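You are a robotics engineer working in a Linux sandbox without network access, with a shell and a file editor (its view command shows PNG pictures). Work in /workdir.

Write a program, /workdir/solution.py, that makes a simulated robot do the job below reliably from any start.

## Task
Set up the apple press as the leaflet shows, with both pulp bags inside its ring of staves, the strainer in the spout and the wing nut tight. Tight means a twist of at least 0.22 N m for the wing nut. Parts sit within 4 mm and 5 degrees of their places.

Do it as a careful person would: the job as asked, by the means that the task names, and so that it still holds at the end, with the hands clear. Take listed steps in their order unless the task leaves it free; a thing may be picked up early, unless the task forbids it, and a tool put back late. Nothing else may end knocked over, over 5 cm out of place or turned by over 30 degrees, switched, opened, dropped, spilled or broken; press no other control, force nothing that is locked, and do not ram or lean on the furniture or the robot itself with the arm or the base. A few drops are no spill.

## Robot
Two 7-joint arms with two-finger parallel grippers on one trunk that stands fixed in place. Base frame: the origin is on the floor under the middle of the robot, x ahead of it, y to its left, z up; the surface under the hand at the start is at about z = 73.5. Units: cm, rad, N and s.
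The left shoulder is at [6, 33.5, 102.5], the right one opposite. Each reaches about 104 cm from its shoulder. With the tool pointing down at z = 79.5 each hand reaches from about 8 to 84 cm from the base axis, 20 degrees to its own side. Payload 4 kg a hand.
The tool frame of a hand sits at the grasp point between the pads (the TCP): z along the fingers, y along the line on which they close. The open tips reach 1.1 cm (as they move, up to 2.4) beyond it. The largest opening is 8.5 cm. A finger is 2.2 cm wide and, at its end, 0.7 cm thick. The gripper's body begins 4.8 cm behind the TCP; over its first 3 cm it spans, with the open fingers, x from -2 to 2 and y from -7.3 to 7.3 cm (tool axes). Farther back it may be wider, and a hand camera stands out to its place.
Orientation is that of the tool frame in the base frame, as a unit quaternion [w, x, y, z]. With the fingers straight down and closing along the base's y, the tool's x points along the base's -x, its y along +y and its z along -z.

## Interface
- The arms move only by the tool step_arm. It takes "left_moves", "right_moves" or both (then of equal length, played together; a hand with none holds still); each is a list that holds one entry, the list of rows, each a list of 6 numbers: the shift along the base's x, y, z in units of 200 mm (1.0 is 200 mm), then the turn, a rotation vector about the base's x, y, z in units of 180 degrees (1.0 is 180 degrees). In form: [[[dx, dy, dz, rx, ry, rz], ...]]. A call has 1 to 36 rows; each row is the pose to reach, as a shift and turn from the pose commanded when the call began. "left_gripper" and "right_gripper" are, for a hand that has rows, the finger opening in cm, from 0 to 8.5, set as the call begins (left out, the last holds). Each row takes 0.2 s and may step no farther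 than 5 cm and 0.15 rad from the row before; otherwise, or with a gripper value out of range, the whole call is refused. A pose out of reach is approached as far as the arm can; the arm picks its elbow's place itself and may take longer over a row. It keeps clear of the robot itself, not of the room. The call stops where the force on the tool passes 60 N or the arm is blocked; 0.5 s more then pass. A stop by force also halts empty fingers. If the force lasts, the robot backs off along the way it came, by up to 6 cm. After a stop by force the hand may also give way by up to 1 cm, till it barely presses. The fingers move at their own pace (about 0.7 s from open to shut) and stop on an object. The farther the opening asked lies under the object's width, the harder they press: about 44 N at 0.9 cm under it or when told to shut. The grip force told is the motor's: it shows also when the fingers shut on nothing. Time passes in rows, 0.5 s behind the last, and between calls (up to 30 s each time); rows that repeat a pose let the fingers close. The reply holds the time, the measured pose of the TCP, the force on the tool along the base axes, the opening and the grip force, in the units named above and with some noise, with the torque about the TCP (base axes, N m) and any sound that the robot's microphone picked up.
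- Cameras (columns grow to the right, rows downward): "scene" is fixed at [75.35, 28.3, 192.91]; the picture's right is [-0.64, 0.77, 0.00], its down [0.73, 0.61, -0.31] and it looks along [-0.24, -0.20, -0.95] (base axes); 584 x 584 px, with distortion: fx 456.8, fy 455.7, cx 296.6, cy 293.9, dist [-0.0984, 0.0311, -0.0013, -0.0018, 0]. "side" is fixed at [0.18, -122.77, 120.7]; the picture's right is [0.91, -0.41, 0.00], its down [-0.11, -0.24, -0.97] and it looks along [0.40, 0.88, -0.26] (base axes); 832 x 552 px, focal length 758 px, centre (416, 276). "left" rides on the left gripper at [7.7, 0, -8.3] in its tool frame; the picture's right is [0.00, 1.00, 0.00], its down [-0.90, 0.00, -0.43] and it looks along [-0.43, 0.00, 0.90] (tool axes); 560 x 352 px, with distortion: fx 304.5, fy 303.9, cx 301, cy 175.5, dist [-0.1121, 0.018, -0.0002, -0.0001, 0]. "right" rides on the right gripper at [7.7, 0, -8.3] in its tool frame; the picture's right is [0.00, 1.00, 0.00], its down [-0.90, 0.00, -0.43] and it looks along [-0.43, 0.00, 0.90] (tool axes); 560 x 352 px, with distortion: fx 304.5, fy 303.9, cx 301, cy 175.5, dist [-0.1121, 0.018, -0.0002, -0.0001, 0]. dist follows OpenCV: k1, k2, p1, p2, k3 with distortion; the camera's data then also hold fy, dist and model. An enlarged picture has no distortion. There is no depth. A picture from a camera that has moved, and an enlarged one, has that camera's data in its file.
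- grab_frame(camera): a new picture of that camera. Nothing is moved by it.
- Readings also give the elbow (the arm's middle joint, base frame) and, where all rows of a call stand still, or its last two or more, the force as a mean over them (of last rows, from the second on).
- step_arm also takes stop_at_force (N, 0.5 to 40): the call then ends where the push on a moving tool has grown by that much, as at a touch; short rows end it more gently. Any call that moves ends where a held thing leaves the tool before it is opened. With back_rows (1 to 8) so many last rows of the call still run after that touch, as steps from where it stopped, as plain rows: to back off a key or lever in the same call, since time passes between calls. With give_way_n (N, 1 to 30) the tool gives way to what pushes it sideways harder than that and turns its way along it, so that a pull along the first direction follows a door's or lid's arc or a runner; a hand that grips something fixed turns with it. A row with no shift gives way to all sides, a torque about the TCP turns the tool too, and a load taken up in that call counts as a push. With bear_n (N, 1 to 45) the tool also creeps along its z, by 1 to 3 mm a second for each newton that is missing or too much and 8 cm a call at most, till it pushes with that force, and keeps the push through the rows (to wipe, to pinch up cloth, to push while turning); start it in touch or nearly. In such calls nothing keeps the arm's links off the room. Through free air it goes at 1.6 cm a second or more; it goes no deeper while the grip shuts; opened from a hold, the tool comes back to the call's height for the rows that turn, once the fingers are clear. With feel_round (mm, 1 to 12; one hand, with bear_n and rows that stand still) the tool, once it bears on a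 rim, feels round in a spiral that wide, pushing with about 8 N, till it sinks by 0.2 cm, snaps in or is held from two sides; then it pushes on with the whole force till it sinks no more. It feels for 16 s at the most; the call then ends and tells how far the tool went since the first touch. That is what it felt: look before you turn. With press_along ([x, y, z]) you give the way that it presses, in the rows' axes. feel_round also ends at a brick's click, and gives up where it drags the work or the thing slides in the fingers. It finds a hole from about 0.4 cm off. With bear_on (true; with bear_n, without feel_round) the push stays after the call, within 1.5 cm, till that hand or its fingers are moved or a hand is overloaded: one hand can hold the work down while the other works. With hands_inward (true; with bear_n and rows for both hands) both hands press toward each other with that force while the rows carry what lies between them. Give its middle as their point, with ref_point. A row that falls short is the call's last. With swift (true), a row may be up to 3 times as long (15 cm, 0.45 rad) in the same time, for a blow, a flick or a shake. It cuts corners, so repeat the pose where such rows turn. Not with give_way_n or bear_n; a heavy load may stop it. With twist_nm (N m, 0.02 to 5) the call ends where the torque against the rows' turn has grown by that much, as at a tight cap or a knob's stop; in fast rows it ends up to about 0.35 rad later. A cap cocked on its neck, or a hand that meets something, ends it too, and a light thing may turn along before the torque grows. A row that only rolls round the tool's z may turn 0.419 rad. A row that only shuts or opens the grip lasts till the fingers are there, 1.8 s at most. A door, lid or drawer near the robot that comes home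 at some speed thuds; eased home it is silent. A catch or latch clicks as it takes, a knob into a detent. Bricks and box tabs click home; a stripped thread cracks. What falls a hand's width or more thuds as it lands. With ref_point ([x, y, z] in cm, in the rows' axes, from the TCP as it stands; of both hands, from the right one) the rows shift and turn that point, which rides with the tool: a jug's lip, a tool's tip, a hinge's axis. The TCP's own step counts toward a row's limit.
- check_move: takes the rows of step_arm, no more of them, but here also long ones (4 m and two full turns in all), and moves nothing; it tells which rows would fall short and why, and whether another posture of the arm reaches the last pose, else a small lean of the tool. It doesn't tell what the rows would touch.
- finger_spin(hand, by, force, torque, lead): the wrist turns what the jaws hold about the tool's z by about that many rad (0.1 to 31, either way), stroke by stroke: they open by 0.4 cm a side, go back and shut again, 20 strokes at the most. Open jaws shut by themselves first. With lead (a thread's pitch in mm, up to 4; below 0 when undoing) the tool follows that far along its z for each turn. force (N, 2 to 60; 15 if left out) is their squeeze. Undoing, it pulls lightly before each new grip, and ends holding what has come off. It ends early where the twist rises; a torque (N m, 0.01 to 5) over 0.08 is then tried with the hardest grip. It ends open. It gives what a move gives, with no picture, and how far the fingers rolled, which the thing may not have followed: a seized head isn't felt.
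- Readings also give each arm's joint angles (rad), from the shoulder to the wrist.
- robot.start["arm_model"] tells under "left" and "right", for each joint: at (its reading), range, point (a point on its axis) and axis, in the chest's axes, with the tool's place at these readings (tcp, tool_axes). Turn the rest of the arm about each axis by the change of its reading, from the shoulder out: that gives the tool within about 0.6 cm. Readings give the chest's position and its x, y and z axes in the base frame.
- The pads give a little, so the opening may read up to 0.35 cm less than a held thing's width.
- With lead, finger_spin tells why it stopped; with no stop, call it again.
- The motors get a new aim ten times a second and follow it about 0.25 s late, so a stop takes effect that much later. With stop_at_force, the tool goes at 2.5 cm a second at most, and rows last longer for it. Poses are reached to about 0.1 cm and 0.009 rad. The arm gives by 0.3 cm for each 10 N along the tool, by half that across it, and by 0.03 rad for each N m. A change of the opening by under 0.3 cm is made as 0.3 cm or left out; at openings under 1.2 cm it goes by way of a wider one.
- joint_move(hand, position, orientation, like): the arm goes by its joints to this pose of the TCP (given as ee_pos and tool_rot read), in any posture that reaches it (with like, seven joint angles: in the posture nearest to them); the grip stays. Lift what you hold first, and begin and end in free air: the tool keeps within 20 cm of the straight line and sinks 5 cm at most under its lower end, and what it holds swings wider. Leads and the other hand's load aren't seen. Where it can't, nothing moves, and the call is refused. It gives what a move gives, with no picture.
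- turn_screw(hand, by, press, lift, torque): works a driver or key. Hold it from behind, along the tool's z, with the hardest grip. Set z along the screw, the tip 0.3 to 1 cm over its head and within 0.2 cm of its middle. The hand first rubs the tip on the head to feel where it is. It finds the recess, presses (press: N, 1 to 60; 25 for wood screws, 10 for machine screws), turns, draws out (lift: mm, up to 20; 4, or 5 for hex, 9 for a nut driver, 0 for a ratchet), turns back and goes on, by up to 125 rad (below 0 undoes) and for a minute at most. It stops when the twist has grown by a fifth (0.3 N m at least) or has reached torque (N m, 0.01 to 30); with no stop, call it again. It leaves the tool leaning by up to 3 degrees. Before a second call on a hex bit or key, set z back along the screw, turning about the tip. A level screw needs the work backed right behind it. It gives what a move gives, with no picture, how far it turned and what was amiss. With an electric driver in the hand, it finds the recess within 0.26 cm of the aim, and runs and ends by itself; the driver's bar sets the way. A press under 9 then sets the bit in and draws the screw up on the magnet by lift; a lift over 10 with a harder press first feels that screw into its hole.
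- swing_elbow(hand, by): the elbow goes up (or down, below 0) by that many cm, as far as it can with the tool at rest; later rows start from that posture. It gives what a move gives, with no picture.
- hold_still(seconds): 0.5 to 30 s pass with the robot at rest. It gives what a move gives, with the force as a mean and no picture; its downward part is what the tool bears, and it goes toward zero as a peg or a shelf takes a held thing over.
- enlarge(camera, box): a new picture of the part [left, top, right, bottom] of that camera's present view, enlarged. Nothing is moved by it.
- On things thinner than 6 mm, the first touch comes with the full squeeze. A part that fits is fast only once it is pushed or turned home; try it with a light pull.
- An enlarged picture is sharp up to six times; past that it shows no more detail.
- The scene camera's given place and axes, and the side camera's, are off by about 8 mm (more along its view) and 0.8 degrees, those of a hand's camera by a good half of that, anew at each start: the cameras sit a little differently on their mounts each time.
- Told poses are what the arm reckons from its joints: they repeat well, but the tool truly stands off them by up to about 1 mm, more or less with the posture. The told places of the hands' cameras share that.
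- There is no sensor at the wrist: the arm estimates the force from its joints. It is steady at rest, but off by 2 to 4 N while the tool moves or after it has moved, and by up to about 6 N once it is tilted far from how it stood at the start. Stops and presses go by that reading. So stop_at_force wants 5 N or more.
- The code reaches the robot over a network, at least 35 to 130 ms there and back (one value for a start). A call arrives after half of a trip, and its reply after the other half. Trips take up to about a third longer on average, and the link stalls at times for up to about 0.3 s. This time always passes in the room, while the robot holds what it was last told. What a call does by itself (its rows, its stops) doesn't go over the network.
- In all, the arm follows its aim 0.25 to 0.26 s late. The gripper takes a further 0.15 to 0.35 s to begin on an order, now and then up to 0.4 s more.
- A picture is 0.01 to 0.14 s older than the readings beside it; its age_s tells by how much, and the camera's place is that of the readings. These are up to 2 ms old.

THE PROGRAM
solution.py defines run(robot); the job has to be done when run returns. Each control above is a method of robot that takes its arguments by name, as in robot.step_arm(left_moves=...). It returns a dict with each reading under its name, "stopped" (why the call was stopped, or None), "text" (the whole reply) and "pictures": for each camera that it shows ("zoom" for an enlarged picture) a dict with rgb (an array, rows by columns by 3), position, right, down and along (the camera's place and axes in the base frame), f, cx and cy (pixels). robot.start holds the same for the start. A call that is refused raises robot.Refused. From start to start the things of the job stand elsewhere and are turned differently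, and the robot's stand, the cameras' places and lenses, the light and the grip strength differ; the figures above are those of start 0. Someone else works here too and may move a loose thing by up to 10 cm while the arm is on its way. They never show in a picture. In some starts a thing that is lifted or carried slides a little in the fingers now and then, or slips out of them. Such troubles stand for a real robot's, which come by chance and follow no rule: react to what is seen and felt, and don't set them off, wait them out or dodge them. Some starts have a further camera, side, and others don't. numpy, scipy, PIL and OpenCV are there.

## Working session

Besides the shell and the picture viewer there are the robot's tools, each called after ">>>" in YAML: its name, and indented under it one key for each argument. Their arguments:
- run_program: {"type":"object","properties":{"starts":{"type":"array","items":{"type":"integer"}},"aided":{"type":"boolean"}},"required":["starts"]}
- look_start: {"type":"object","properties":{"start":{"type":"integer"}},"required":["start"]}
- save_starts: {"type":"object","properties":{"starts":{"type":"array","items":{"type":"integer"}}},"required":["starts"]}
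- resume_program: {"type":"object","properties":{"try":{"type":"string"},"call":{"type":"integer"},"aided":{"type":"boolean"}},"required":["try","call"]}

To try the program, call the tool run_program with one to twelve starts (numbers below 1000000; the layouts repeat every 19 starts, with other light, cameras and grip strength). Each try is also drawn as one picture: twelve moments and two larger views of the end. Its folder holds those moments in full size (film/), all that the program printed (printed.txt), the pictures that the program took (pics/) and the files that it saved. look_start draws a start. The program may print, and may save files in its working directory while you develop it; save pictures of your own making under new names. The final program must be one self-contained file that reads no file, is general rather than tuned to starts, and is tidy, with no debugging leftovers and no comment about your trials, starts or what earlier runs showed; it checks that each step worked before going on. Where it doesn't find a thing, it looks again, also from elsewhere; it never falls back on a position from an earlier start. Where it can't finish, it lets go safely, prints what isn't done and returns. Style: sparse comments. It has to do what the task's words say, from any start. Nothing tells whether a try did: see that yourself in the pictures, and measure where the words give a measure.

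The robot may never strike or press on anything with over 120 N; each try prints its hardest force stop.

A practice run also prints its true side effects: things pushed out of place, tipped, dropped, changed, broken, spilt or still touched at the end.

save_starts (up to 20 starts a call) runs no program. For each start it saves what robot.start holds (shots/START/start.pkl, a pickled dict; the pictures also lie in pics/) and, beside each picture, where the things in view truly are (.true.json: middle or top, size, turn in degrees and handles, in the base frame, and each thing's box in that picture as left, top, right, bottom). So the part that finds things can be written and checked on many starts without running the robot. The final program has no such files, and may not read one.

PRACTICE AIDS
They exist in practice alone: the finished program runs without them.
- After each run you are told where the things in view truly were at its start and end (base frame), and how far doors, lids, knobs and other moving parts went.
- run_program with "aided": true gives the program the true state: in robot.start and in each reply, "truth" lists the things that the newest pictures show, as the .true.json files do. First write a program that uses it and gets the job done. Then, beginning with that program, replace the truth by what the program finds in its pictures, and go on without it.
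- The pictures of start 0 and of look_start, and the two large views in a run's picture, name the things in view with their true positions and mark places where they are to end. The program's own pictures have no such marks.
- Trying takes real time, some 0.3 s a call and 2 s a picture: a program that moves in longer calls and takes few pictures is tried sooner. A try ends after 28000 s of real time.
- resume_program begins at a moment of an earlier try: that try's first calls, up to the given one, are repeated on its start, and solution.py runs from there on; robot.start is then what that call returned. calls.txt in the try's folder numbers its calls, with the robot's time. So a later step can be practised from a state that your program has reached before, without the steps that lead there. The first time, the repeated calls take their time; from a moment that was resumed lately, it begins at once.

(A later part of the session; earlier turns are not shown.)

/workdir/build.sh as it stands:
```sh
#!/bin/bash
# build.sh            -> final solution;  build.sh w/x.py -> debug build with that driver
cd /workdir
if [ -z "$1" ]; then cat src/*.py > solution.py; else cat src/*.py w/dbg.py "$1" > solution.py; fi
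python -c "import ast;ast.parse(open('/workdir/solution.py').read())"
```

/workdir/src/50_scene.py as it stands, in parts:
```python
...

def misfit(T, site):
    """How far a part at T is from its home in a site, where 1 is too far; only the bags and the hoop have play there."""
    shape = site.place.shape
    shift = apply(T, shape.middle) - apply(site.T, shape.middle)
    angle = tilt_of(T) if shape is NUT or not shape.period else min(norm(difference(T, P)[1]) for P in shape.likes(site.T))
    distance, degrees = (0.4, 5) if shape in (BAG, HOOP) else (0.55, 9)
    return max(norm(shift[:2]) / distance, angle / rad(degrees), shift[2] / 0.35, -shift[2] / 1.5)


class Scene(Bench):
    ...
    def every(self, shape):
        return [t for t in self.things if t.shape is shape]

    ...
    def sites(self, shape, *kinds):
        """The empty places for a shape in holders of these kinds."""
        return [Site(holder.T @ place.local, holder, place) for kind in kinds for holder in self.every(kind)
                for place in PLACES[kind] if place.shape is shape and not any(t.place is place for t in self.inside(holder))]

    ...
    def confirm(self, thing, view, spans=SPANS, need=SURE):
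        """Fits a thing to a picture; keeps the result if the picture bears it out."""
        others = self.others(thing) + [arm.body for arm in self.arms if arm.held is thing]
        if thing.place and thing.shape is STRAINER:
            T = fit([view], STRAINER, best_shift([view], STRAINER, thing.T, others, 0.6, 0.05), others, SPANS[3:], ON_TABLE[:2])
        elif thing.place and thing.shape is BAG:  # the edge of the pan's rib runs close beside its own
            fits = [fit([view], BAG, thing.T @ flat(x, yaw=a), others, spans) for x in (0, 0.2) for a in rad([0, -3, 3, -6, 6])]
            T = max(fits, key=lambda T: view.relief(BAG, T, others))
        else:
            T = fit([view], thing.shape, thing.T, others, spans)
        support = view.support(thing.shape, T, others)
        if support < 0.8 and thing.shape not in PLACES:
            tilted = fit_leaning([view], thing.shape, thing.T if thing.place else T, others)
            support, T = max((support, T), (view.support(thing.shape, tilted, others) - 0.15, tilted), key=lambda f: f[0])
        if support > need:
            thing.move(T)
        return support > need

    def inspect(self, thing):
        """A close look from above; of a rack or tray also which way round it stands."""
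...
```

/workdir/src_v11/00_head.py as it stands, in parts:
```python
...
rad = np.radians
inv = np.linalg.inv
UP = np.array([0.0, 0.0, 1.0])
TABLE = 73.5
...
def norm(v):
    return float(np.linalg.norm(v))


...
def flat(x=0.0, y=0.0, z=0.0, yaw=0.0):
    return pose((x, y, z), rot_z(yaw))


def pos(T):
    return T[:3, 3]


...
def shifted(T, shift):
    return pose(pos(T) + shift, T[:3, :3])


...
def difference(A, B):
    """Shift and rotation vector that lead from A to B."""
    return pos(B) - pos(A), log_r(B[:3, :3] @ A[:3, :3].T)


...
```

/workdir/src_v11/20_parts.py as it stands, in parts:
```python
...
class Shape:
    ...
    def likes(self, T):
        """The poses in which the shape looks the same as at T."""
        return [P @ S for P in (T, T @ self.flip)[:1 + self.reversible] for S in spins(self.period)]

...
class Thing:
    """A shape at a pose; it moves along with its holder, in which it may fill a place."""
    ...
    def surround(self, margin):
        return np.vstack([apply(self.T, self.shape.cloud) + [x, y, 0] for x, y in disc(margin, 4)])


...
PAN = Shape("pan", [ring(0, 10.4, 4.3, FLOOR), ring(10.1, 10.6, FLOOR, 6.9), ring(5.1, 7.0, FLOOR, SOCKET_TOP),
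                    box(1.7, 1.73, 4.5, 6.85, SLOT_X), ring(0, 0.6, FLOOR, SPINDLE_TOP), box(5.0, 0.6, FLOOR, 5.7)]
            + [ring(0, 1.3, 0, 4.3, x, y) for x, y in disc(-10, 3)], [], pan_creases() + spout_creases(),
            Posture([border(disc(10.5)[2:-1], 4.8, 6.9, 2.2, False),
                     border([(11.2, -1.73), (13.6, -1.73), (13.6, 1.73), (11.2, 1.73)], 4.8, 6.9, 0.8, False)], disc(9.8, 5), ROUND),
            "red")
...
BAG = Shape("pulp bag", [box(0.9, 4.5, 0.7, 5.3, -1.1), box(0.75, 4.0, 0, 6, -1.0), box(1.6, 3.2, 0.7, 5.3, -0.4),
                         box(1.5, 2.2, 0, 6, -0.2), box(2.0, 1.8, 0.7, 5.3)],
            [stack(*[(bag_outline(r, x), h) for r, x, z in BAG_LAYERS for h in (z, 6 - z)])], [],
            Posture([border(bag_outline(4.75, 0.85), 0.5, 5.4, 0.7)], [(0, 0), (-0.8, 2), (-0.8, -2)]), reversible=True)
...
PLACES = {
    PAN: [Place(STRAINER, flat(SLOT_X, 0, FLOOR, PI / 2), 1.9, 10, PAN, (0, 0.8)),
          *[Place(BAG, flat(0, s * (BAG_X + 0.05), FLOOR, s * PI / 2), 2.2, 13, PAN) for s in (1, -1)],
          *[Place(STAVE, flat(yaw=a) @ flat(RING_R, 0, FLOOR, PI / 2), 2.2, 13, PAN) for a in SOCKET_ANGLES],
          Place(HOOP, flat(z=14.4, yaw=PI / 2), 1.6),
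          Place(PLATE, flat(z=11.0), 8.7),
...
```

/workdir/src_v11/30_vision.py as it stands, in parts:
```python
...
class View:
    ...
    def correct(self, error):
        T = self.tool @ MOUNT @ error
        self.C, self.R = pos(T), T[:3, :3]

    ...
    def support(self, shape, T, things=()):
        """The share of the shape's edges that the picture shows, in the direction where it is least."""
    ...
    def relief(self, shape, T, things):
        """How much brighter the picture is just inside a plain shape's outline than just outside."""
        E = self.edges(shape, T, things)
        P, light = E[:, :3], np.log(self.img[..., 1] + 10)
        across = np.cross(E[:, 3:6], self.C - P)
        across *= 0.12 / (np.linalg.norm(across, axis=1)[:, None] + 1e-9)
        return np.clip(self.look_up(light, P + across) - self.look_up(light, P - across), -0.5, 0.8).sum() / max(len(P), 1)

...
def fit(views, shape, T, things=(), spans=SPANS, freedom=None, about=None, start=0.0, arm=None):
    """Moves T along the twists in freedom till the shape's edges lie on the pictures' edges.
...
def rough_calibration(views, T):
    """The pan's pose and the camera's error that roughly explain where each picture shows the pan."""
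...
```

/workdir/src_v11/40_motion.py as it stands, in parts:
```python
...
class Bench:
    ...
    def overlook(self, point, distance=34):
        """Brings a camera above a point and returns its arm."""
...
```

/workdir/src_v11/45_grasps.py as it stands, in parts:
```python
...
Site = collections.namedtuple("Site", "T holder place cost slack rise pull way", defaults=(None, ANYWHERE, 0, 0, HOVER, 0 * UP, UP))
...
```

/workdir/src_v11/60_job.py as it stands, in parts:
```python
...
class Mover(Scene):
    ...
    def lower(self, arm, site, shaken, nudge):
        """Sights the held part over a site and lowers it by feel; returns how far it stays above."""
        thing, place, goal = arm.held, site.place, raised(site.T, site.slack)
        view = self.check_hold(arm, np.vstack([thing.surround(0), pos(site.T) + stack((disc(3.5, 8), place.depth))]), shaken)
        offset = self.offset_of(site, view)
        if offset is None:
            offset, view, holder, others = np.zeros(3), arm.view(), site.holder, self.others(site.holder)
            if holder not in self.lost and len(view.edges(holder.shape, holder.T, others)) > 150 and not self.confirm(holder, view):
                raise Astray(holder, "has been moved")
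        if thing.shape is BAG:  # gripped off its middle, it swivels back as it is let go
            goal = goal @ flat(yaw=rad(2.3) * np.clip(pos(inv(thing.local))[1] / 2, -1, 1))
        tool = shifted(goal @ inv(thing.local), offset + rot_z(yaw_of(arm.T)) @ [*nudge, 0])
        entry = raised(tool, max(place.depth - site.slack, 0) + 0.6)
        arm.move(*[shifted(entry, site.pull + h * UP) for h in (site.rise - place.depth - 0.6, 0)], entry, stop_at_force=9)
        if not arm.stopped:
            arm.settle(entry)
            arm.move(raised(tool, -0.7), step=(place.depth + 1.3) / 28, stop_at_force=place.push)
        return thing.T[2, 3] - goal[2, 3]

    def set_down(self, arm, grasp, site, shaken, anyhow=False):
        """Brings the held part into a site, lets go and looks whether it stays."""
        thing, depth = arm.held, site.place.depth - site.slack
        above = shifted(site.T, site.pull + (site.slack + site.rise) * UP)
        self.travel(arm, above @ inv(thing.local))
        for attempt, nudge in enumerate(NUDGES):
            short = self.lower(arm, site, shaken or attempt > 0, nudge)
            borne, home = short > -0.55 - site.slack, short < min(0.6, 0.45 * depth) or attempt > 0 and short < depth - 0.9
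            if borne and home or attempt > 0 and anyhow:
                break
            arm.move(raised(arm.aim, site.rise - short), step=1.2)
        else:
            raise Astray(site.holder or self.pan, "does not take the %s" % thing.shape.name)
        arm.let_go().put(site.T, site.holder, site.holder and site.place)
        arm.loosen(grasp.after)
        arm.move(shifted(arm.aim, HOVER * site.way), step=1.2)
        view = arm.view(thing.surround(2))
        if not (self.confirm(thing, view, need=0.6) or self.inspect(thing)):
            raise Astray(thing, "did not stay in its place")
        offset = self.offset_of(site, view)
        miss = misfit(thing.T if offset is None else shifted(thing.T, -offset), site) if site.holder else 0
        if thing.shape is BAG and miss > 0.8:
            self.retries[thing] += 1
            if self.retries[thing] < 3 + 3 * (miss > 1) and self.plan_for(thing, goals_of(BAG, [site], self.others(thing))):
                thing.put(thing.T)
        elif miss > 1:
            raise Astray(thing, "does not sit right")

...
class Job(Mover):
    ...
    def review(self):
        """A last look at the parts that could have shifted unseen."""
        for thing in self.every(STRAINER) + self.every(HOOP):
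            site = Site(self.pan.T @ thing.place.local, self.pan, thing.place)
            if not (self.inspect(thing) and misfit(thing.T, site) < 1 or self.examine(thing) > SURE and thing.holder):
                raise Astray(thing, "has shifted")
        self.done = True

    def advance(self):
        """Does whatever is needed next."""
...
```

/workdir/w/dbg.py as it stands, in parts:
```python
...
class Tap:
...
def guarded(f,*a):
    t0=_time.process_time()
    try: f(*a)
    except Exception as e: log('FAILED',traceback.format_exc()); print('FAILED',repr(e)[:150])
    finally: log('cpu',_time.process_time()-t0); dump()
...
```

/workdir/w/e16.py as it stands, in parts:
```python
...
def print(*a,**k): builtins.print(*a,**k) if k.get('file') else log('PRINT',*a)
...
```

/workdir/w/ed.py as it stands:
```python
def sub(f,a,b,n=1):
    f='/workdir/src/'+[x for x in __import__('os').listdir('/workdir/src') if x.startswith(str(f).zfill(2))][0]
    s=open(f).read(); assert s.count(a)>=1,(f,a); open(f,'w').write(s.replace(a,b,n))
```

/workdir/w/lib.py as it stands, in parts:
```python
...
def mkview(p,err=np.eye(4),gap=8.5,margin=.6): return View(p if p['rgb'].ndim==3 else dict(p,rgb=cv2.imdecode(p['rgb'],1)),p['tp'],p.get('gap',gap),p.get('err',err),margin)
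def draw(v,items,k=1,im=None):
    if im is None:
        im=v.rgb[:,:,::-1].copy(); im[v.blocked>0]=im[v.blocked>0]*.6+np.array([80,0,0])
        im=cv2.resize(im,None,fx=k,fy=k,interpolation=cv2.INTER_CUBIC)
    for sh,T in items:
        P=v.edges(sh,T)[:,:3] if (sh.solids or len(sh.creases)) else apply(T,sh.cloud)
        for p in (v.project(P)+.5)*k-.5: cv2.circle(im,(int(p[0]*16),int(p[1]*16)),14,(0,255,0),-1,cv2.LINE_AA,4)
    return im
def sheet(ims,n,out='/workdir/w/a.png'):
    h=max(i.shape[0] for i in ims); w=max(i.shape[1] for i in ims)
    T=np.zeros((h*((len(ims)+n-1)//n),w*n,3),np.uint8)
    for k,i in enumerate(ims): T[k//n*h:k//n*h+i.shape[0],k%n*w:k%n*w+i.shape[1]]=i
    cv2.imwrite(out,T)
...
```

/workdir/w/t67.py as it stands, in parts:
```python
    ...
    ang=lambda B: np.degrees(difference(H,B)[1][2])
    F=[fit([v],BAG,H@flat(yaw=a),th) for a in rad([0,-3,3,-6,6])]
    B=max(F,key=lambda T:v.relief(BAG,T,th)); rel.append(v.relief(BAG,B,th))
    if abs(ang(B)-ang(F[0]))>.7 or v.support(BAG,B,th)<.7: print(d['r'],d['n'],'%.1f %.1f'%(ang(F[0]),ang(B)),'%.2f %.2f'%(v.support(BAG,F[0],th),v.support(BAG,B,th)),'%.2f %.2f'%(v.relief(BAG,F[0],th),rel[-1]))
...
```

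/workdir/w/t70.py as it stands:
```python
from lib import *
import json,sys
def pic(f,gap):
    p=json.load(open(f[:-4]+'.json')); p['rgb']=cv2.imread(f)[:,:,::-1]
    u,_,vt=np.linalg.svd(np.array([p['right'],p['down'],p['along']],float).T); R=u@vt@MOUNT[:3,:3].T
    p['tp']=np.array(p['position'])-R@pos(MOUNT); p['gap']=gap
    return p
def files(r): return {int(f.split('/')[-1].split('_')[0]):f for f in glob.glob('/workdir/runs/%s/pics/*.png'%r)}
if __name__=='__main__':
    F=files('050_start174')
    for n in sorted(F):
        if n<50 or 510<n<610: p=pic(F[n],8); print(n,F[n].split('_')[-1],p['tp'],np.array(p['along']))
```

```bash
cd /workdir/w && cat > t73.py <<'E'
from t70 import *
TR={164:(55.9,-.7,-82,135,160),171:(54.5,2.1,-90,135,162),174:(55.5,10.6,-94,124,148),173:(53,4.7,-97,129,153),169:(60.6,16.3,89,129,153),170:(64.3,1.6,-89,134,158)}
class A: cam_error=np.eye(4)
ims=[]
for s,(x,y,a,n1,n2) in TR.items():
    F=files('050_start%d'%s); Z=[n for n in sorted(F) if 'zoom' in F[n]]
    arm=A(); views=[mkview(pic(F[n],8.5)) for n in Z[:5]]; T=flat(x,y,TABLE,rad(a-90))@flat(-1.2)
    T,arm.cam_error=rough_calibration(views,T)
    for v in views: v.correct(arm.cam_error)
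    T=fit(views,PAN,T,spans=(0.5, 0.4, 0.3, 0.3, 0.2, 0.2, 0.15, 0.1, 0.08, 0.08),arm=arm); out=[]
    H,H2=sorted((T@pl.local for pl in PLACES[PAN][1:3]),key=lambda H:H[1,3])
    for n in Z:
        if not n1<=n<n2+45: continue
        p=pic(F[n],4.3); tp=p['tp']
        if norm((tp-pos(T))[:2])>9: continue
        th=[Thing(PAN,T)]+[Thing(BAG,H2)]*(n>=n2); v=mkview(p,arm.cam_error,margin=.15)
        B=max((fit([v],BAG,H@flat(x,yaw=a),th) for x in (0,.2) for a in rad([0,-3,3,-6,6])),key=lambda B:v.relief(BAG,B,th))
        out.append('%d %.1f s%.2f r%.2f %s'%(n,np.degrees(difference(H,B)[1][2]),v.support(BAG,B,th),v.relief(BAG,B,th),np.round(pos(inv(H)@B)[:2],2)))
        if n in(n1,n2) and s in(164,171): ims.append(draw(v,[(BAG,B)],1.4))
    print(s,out)
sheet(ims,2)
E
python t73.py
```

```text
164 ['135 0.3 s0.94 r0.67 [ 0.02 -0.06]', '152 1.0 s0.39 r0.35 [0.16 0.08]', '154 7.4 s0.41 r0.37 [0.14 0.4 ]', '160 0.2 s0.72 r0.69 [ 0.35 -0.11]', '174 3.5 s0.94 r0.75 [0.25 0.01]', '176 3.6 s0.88 r0.77 [0.24 0.02]', '182 3.5 s0.91 r0.72 [ 0.22 -0.01]', '196 3.1 s0.40 r0.80 [0.34 0.03]', '198 3.6 s0.66 r0.67 [0.27 0.01]', '204 3.5 s0.14 r0.50 [ 0.29 -0.16]']
171 ['135 0.0 s0.62 r0.55 [ 0.29 -0.69]', '154 -6.0 s0.00 r0.32 [0.2 0. ]', '156 1.9 s0.80 r0.73 [0.17 0.02]', '162 3.6 s0.95 r0.64 [ 0.12 -0.05]', '176 3.1 s0.81 r0.72 [-0.01  0.08]', '178 3.9 s0.96 r0.72 [0.09 0.06]', '184 4.0 s0.92 r0.65 [0.11 0.08]', '198 6.0 s0.66 r0.80 [-0.  0.]', '200 3.9 s0.58 r0.68 [0.11 0.  ]', '206 3.9 s0.17 r0.52 [ 0.13 -0.18]']
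174 ['124 0.9 s0.62 r0.66 [0.02 0.04]', '139 0.0 s-0.00 r0.80 [-0.  0.]', '141 0.3 s0.94 r0.80 [ 0.08 -0.04]', '148 2.6 s0.95 r0.76 [ 0.06 -0.02]', '163 2.1 s0.90 r0.72 [0.2  0.02]', '165 2.1 s0.90 r0.67 [0.19 0.02]', '170 -5.4 s0.75 r0.41 [ 0.15 -0.36]', '185 1.8 s0.64 r0.67 [ 0.05 -0.32]', '187 2.4 s0.86 r0.77 [0.05 0.05]']
173 ['129 -0.2 s0.87 r0.66 [-0.06 -0.04]', '145 -1.0 s0.29 r0.28 [ 0.06 -0.  ]', '147 -1.7 s0.39 r0.35 [ 0.06 -0.06]', '153 -0.9 s0.77 r0.68 [ 0.22 -0.07]', '167 1.4 s0.76 r0.71 [-0.03  0.05]', '169 1.3 s0.87 r0.76 [-0.03  0.01]', '175 1.3 s0.85 r0.69 [-0.01 -0.01]', '189 4.5 s0.75 r0.59 [0.06 0.21]', '191 1.8 s0.88 r0.56 [0.04 0.07]', '197 -3.7 s0.20 r0.25 [-0.17  0.22]']
169 ['129 1.1 s0.70 r0.68 [-0.13 -0.04]', '145 -0.0 s0.43 r0.33 [-0.05 -0.08]', '147 3.0 s0.45 r0.41 [-0.03  0.03]', '153 0.9 s0.86 r0.73 [ 0.14 -0.15]', '168 2.8 s0.91 r0.70 [ 0.07 -0.  ]', '170 3.0 s0.87 r0.57 [0.02 0.04]', '175 -4.1 s0.79 r0.53 [ 0.05 -0.36]', '190 1.7 s0.92 r0.63 [ 0.09 -0.09]', '192 -0.8 s0.60 r0.53 [ 0.1 -0.2]', '197 -3.3 s0.49 r0.39 [-0.02 -0.16]']
170 ['134 0.1 s0.96 r0.55 [0.09 0.05]', '150 0.0 s0.10 r0.80 [0. 0.]', '152 -0.5 s0.94 r0.76 [ 0.12 -0.  ]', '158 0.1 s0.95 r0.69 [ 0.04 -0.03]', '183 -0.0 s0.00 r0.60 [-0.22 -0.06]', '185 0.1 s0.12 r0.37 [-0.24 -0.12]', '191 0.1 s0.36 r0.32 [-0.28 -0.31]']
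```

View /workdir/w/a.png

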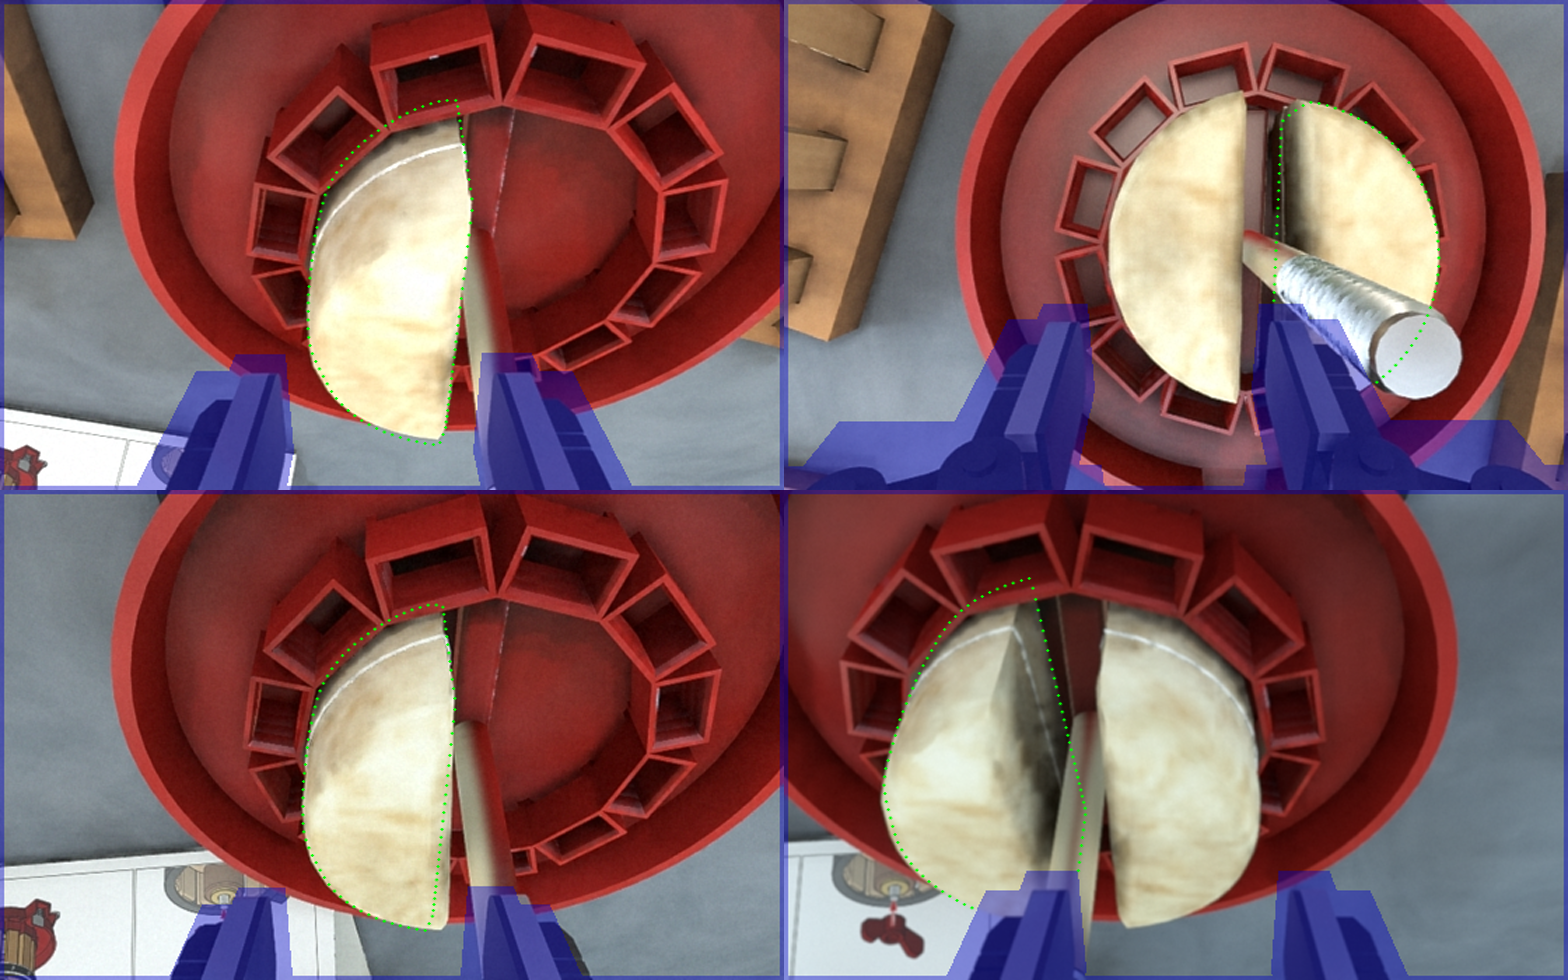

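```bash
cd /workdir && ls -ld --time-style=full-iso runs/049_start15[12] runs/049_start162 runs/050_start16[345] runs/050_start174 runs/050_start16[345]/* | awk '{print $7,$9}' | cut -c1-8,19- | head -30; grep -n "def overlook" -A22 src/40_motion*; uptime
```

```text
03:34:52 runs/049_start151
03:39:38 runs/049_start152
03:37:40 runs/049_start162
04:54:16 runs/050_start163
00:00:00 runs/050_start163/calls.txt
04:54:15 runs/050_start163/film
00:00:00 runs/050_start163/film.png
04:53:34 runs/050_start163/pics
04:53:39 runs/050_start163/printed.txt
04:23:22 runs/050_start163/solution.py
04:53:42 runs/050_start164
00:00:00 runs/050_start164/calls.txt
04:53:41 runs/050_start164/film
00:00:00 runs/050_start164/film.png
04:53:02 runs/050_start164/pics
04:53:08 runs/050_start164/printed.txt
04:23:42 runs/050_start164/solution.py
04:53:42 runs/050_start165
00:00:00 runs/050_start165/calls.txt
04:53:42 runs/050_start165/film
00:00:00 runs/050_start165/film.png
04:53:03 runs/050_start165/pics
04:53:08 runs/050_start165/printed.txt
04:24:03 runs/050_start165/solution.py
05:00:33 runs/050_start174
95:    def overlook(self, point, distance=34):
96-        """Brings a camera above a point and returns its arm."""
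97-        options = [(cost + 0.3 * (arm in self.parked), T, arm) for arm in self.arms
98-                   for cost, T in itertools.islice(self.viewpoints(arm, point, distance), 1)]
99-        if not options:
100-            raise Trouble("no camera gets a view of the place")
101-        _, T, arm = min(options, key=lambda o: o[0])
102-        self.travel(arm, T, WIDE)
103-        return arm
104-
105-    def look_round(self, point, distance, points=None):
106-        """Pictures of a place from above and from three sides."""
107-        arm = self.overlook(point, distance)
108-        views = [arm.view(points)]
109-        for sides in ((110, 85, 60), (0,), (-110, -85, -60)):
110-            for _, T in itertools.islice(self.viewpoints(arm, point, distance, (27, 37), sides), 1):
111-                self.travel(arm, T)
112-                views.append(arm.view(points))
113-        return views
 07:29:27 up 1 day,  6:52,  0 users,  load average: 0.36, 0.29, 0.11
```

```bash
cd /workdir/w && cat > /tmp/e.py <<'E'
from ed import sub
sub(60,'rad(2.3) * np.clip','rad(1.7) * np.clip')
sub(60,'''            borne, home = short > -0.55 - site.slack, short < min(0.6, 0.45 * depth) or attempt > 0 and short < depth - 0.9
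            if borne and home or attempt > 0 and anyhow:
''','''            if -0.55 - site.slack < short < (max(near + 0.12, depth - 0.9) if attempt else near) or attempt and anyhow:
''')
sub(60,'''        above = shifted(site.T, site.pull + (site.slack + site.rise) * UP)
''','''        above, near = shifted(site.T, site.pull + (site.slack + site.rise) * UP), min(0.6, 0.45 * depth)
''')
sub(60,'''        view = arm.view(thing.surround(2))
        if not (self.confirm(thing, view, need=0.6)''','''        self.check_seat(thing, site, arm)
        for other in self.every(BAG):  # a finger between the bags can turn the other one
            if thing.shape is BAG and thing.holder and other.holder and other is not thing:
                self.check_seat(other, other.site, self.overlook(other.middle))

    def check_seat(self, thing, site, arm):
        """Looks whether a part sits right; a bag that is a little askew counts as loose again."""
        view = arm.view(thing.surround(2))
        if not (self.confirm(thing, view, need=0.6)''')
sub(60,'''self.check_seat(other, other.site, self.overlook''','''self.check_seat(other, seat_of(other), self.overlook''')
sub(60,'''            site = Site(self.pan.T @ thing.place.local, self.pan, thing.place)
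            if not (self.inspect(thing) and misfit(thing.T, site) < 1 or''','''            if not (self.inspect(thing) and misfit(thing.T, seat_of(thing)) < 1 or''')
sub(50,'''def misfit(T, site):
''','''def seat_of(thing):
    return Site(thing.holder.T @ thing.place.local, thing.holder, thing.place)


def misfit(T, site):
''')
sub(50,'key=lambda T: view.relief(BAG, T, others))','key=lambda T: view.relief(BAG, T, others) + view.support(BAG, T, others))')
E
PYTHONPATH=.:$PYTHONPATH python /tmp/e.py && diff ../src_v11/60_job.py ../src/60_job.py; sed -i 's/key=lambda B:v.relief(BAG,B,th))/key=lambda B:v.relief(BAG,B,th)+v.support(BAG,B,th))/' t72.py t73.py; python t72.py | tail -12; sed -i 's/key=lambda T:v.relief(BAG,T,th))/key=lambda T:v.relief(BAG,T,th)+v.support(BAG,T,th))/; s/F=\[fit(\[v\],BAG,H@flat(yaw=a),th) for a in/F=[fit([v],BAG,H@flat(x,yaw=a),th) for x in (0,.2) for a in/' t67.py; python t67.py | cut -c1-200
```

```text
127c127
<             goal = goal @ flat(yaw=rad(2.3) * np.clip(pos(inv(thing.local))[1] / 2, -1, 1))
---
>             goal = goal @ flat(yaw=rad(1.7) * np.clip(pos(inv(thing.local))[1] / 2, -1, 1))
139c139
<         above = shifted(site.T, site.pull + (site.slack + site.rise) * UP)
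---
>         above, near = shifted(site.T, site.pull + (site.slack + site.rise) * UP), min(0.6, 0.45 * depth)
143,144c143
<             borne, home = short > -0.55 - site.slack, short < min(0.6, 0.45 * depth) or attempt > 0 and short < depth - 0.9
<             if borne and home or attempt > 0 and anyhow:
---
>             if -0.55 - site.slack < short < (max(near + 0.12, depth - 0.9) if attempt else near) or attempt and anyhow:
151a151,157
>         self.check_seat(thing, site, arm)
>         for other in self.every(BAG):  # a finger between the bags can turn the other one
>             if thing.shape is BAG and thing.holder and other.holder and other is not thing:
>                 self.check_seat(other, seat_of(other), self.overlook(other.middle))
> 
>     def check_seat(self, thing, site, arm):
>         """Looks whether a part sits right; a bag that is a little askew counts as loose again."""
400,401c406
<             site = Site(self.pan.T @ thing.place.local, self.pan, thing.place)
<             if not (self.inspect(thing) and misfit(thing.T, site) < 1 or self.examine(thing) > SURE and thing.holder):
---
>             if not (self.inspect(thing) and misfit(thing.T, seat_of(thing)) < 1 or self.examine(thing) > SURE and thing.holder):
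163 0.97 pan -0.0 ['154 -y side-1 4.2(3) s0.96', '160 -y side-1 4.3(3) s0.75', '176 -y side-1 3.3(3) s0.90', '200 +y side1 -0.4(0) s0.88']
164 0.96 pan 0.6 ['135 -y side-1 0.3(4) s0.94', '160 +y side1 0.9(1) s0.93']
165 0.96 pan -0.1 ['126 -y side-1 0.5(2) s0.94', '152 +y side1 0.6(0) s0.91']
166 0.96 pan -0.4 ['132 -y side-1 0.7(2) s0.94', '159 +y side1 0.0(-1) s0.90']
167 0.98 pan -0.2 ['130 -y side-1 2.1(2) s0.94', '155 +y side1 -0.1(-1) s0.98']
168 0.96 pan -0.4 ['130 -y side-1 -0.0(0) s0.94', '154 +y side1 -0.5(-1) s0.92']
169 0.96 pan -0.5 ['129 -y side-1 1.1(3) s0.70', '153 +y side1 -1.4(-2) s0.94']
170 0.96 pan 0.0 ['134 -y side-1 0.1(0) s0.96', '158 +y side1 -0.4(0) s0.88']
171 0.95 pan -0.3 ['135 -y side-1 3.6(4) s0.77', '162 +y side1 -0.2(0) s0.96']
172 0.96 pan -0.0 ['129 +y side1 1.2(0) s0.96', '153 -y side1 -0.2(1) s0.94']
173 0.96 pan -0.0 ['129 -y side-1 -0.3(2) s0.87', '153 +y side1 -0.1(0) s0.95']
174 0.96 pan -0.3 ['124 -y side-1 0.9(3) s0.62', '148 +y side1 1.1(1) s0.79']
034_start93 43 -2.8 12.5 0.00 0.11 -0.02 0.00
034_start93 44 -2.6 -2.9 0.26 0.31 0.04 0.07
037_start120 39 -3.7 -3.7 0.66 0.66 0.67 0.67
038_start136 39 -3.5 -3.5 0.68 0.68 0.71 0.71
[0.559 0.595 0.679 0.729]
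139 1 [('0.7', '0.68', '0.96'), ('0.7', '0.68', '0.96'), ('0.7', '0.68', '0.96'), ('-8.1', '0.43', '0.39'), ('0.7', '0.68', '0.96'), ('0.7', '0.68', '0.96'), ('0.7', '0.68', '0.96'), ('0.7', '0.68', '
174 -5 [('-3.4', '0.37', '0.84'), ('-1.9', '0.42', '0.85'), ('-0.3', '0.41', '0.76'), ('-4.9', '0.70', '0.91'), ('-0.2', '0.41', '0.76'), ('-1.1', '0.45', '0.76'), ('-4.9', '0.70', '0.91'), ('-0.2', '
```

```bash
cd /workdir && cat > w/e17.py <<'E'
NOTE=[]
_misfit=misfit
FORCE=[0]
def misfit(T,site):
    m=_misfit(T,site)
    if site.place.shape is BAG and site.holder:
        a=np.degrees(min((difference(P,T)[1] for P in BAG.likes(site.T)),key=norm)[2])
        NOTE.append('%s%s%.1f/%.2f'%('O' if FORCE[0]>0 else '','p' if site.T[1,3]>site.holder.T[1,3] else 'm',a,m))
        if FORCE[0]==1 and .3<m<.8: NOTE[-1]+='!'; return .9
    return m
_seat=seat_of
CNT=[0]
def seat_of(t): CNT[0]+=1; FORCE[0]=CNT[0]; return _seat(t)
_cs=Mover.check_seat
def cs(self,*a):
    try: _cs(self,*a)
    finally: FORCE[0]=0
Mover.check_seat=cs
def part(robot):
    j=Job(Tap(robot))
    for _ in range(25):
        try: j.advance()
        except j.troubles as t:
            print('Trouble',t)
            if isinstance(t,Astray) and t.thing not in j.lost: j.lost.append(t.thing)
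        if j.outline is not None and not j.lost and not j.sites(BAG,PAN): break
    builtins.print(' '.join(NOTE))
def run(robot): guarded(part,robot)
E
./build.sh w/e17.py
```

```text
(no output)
```

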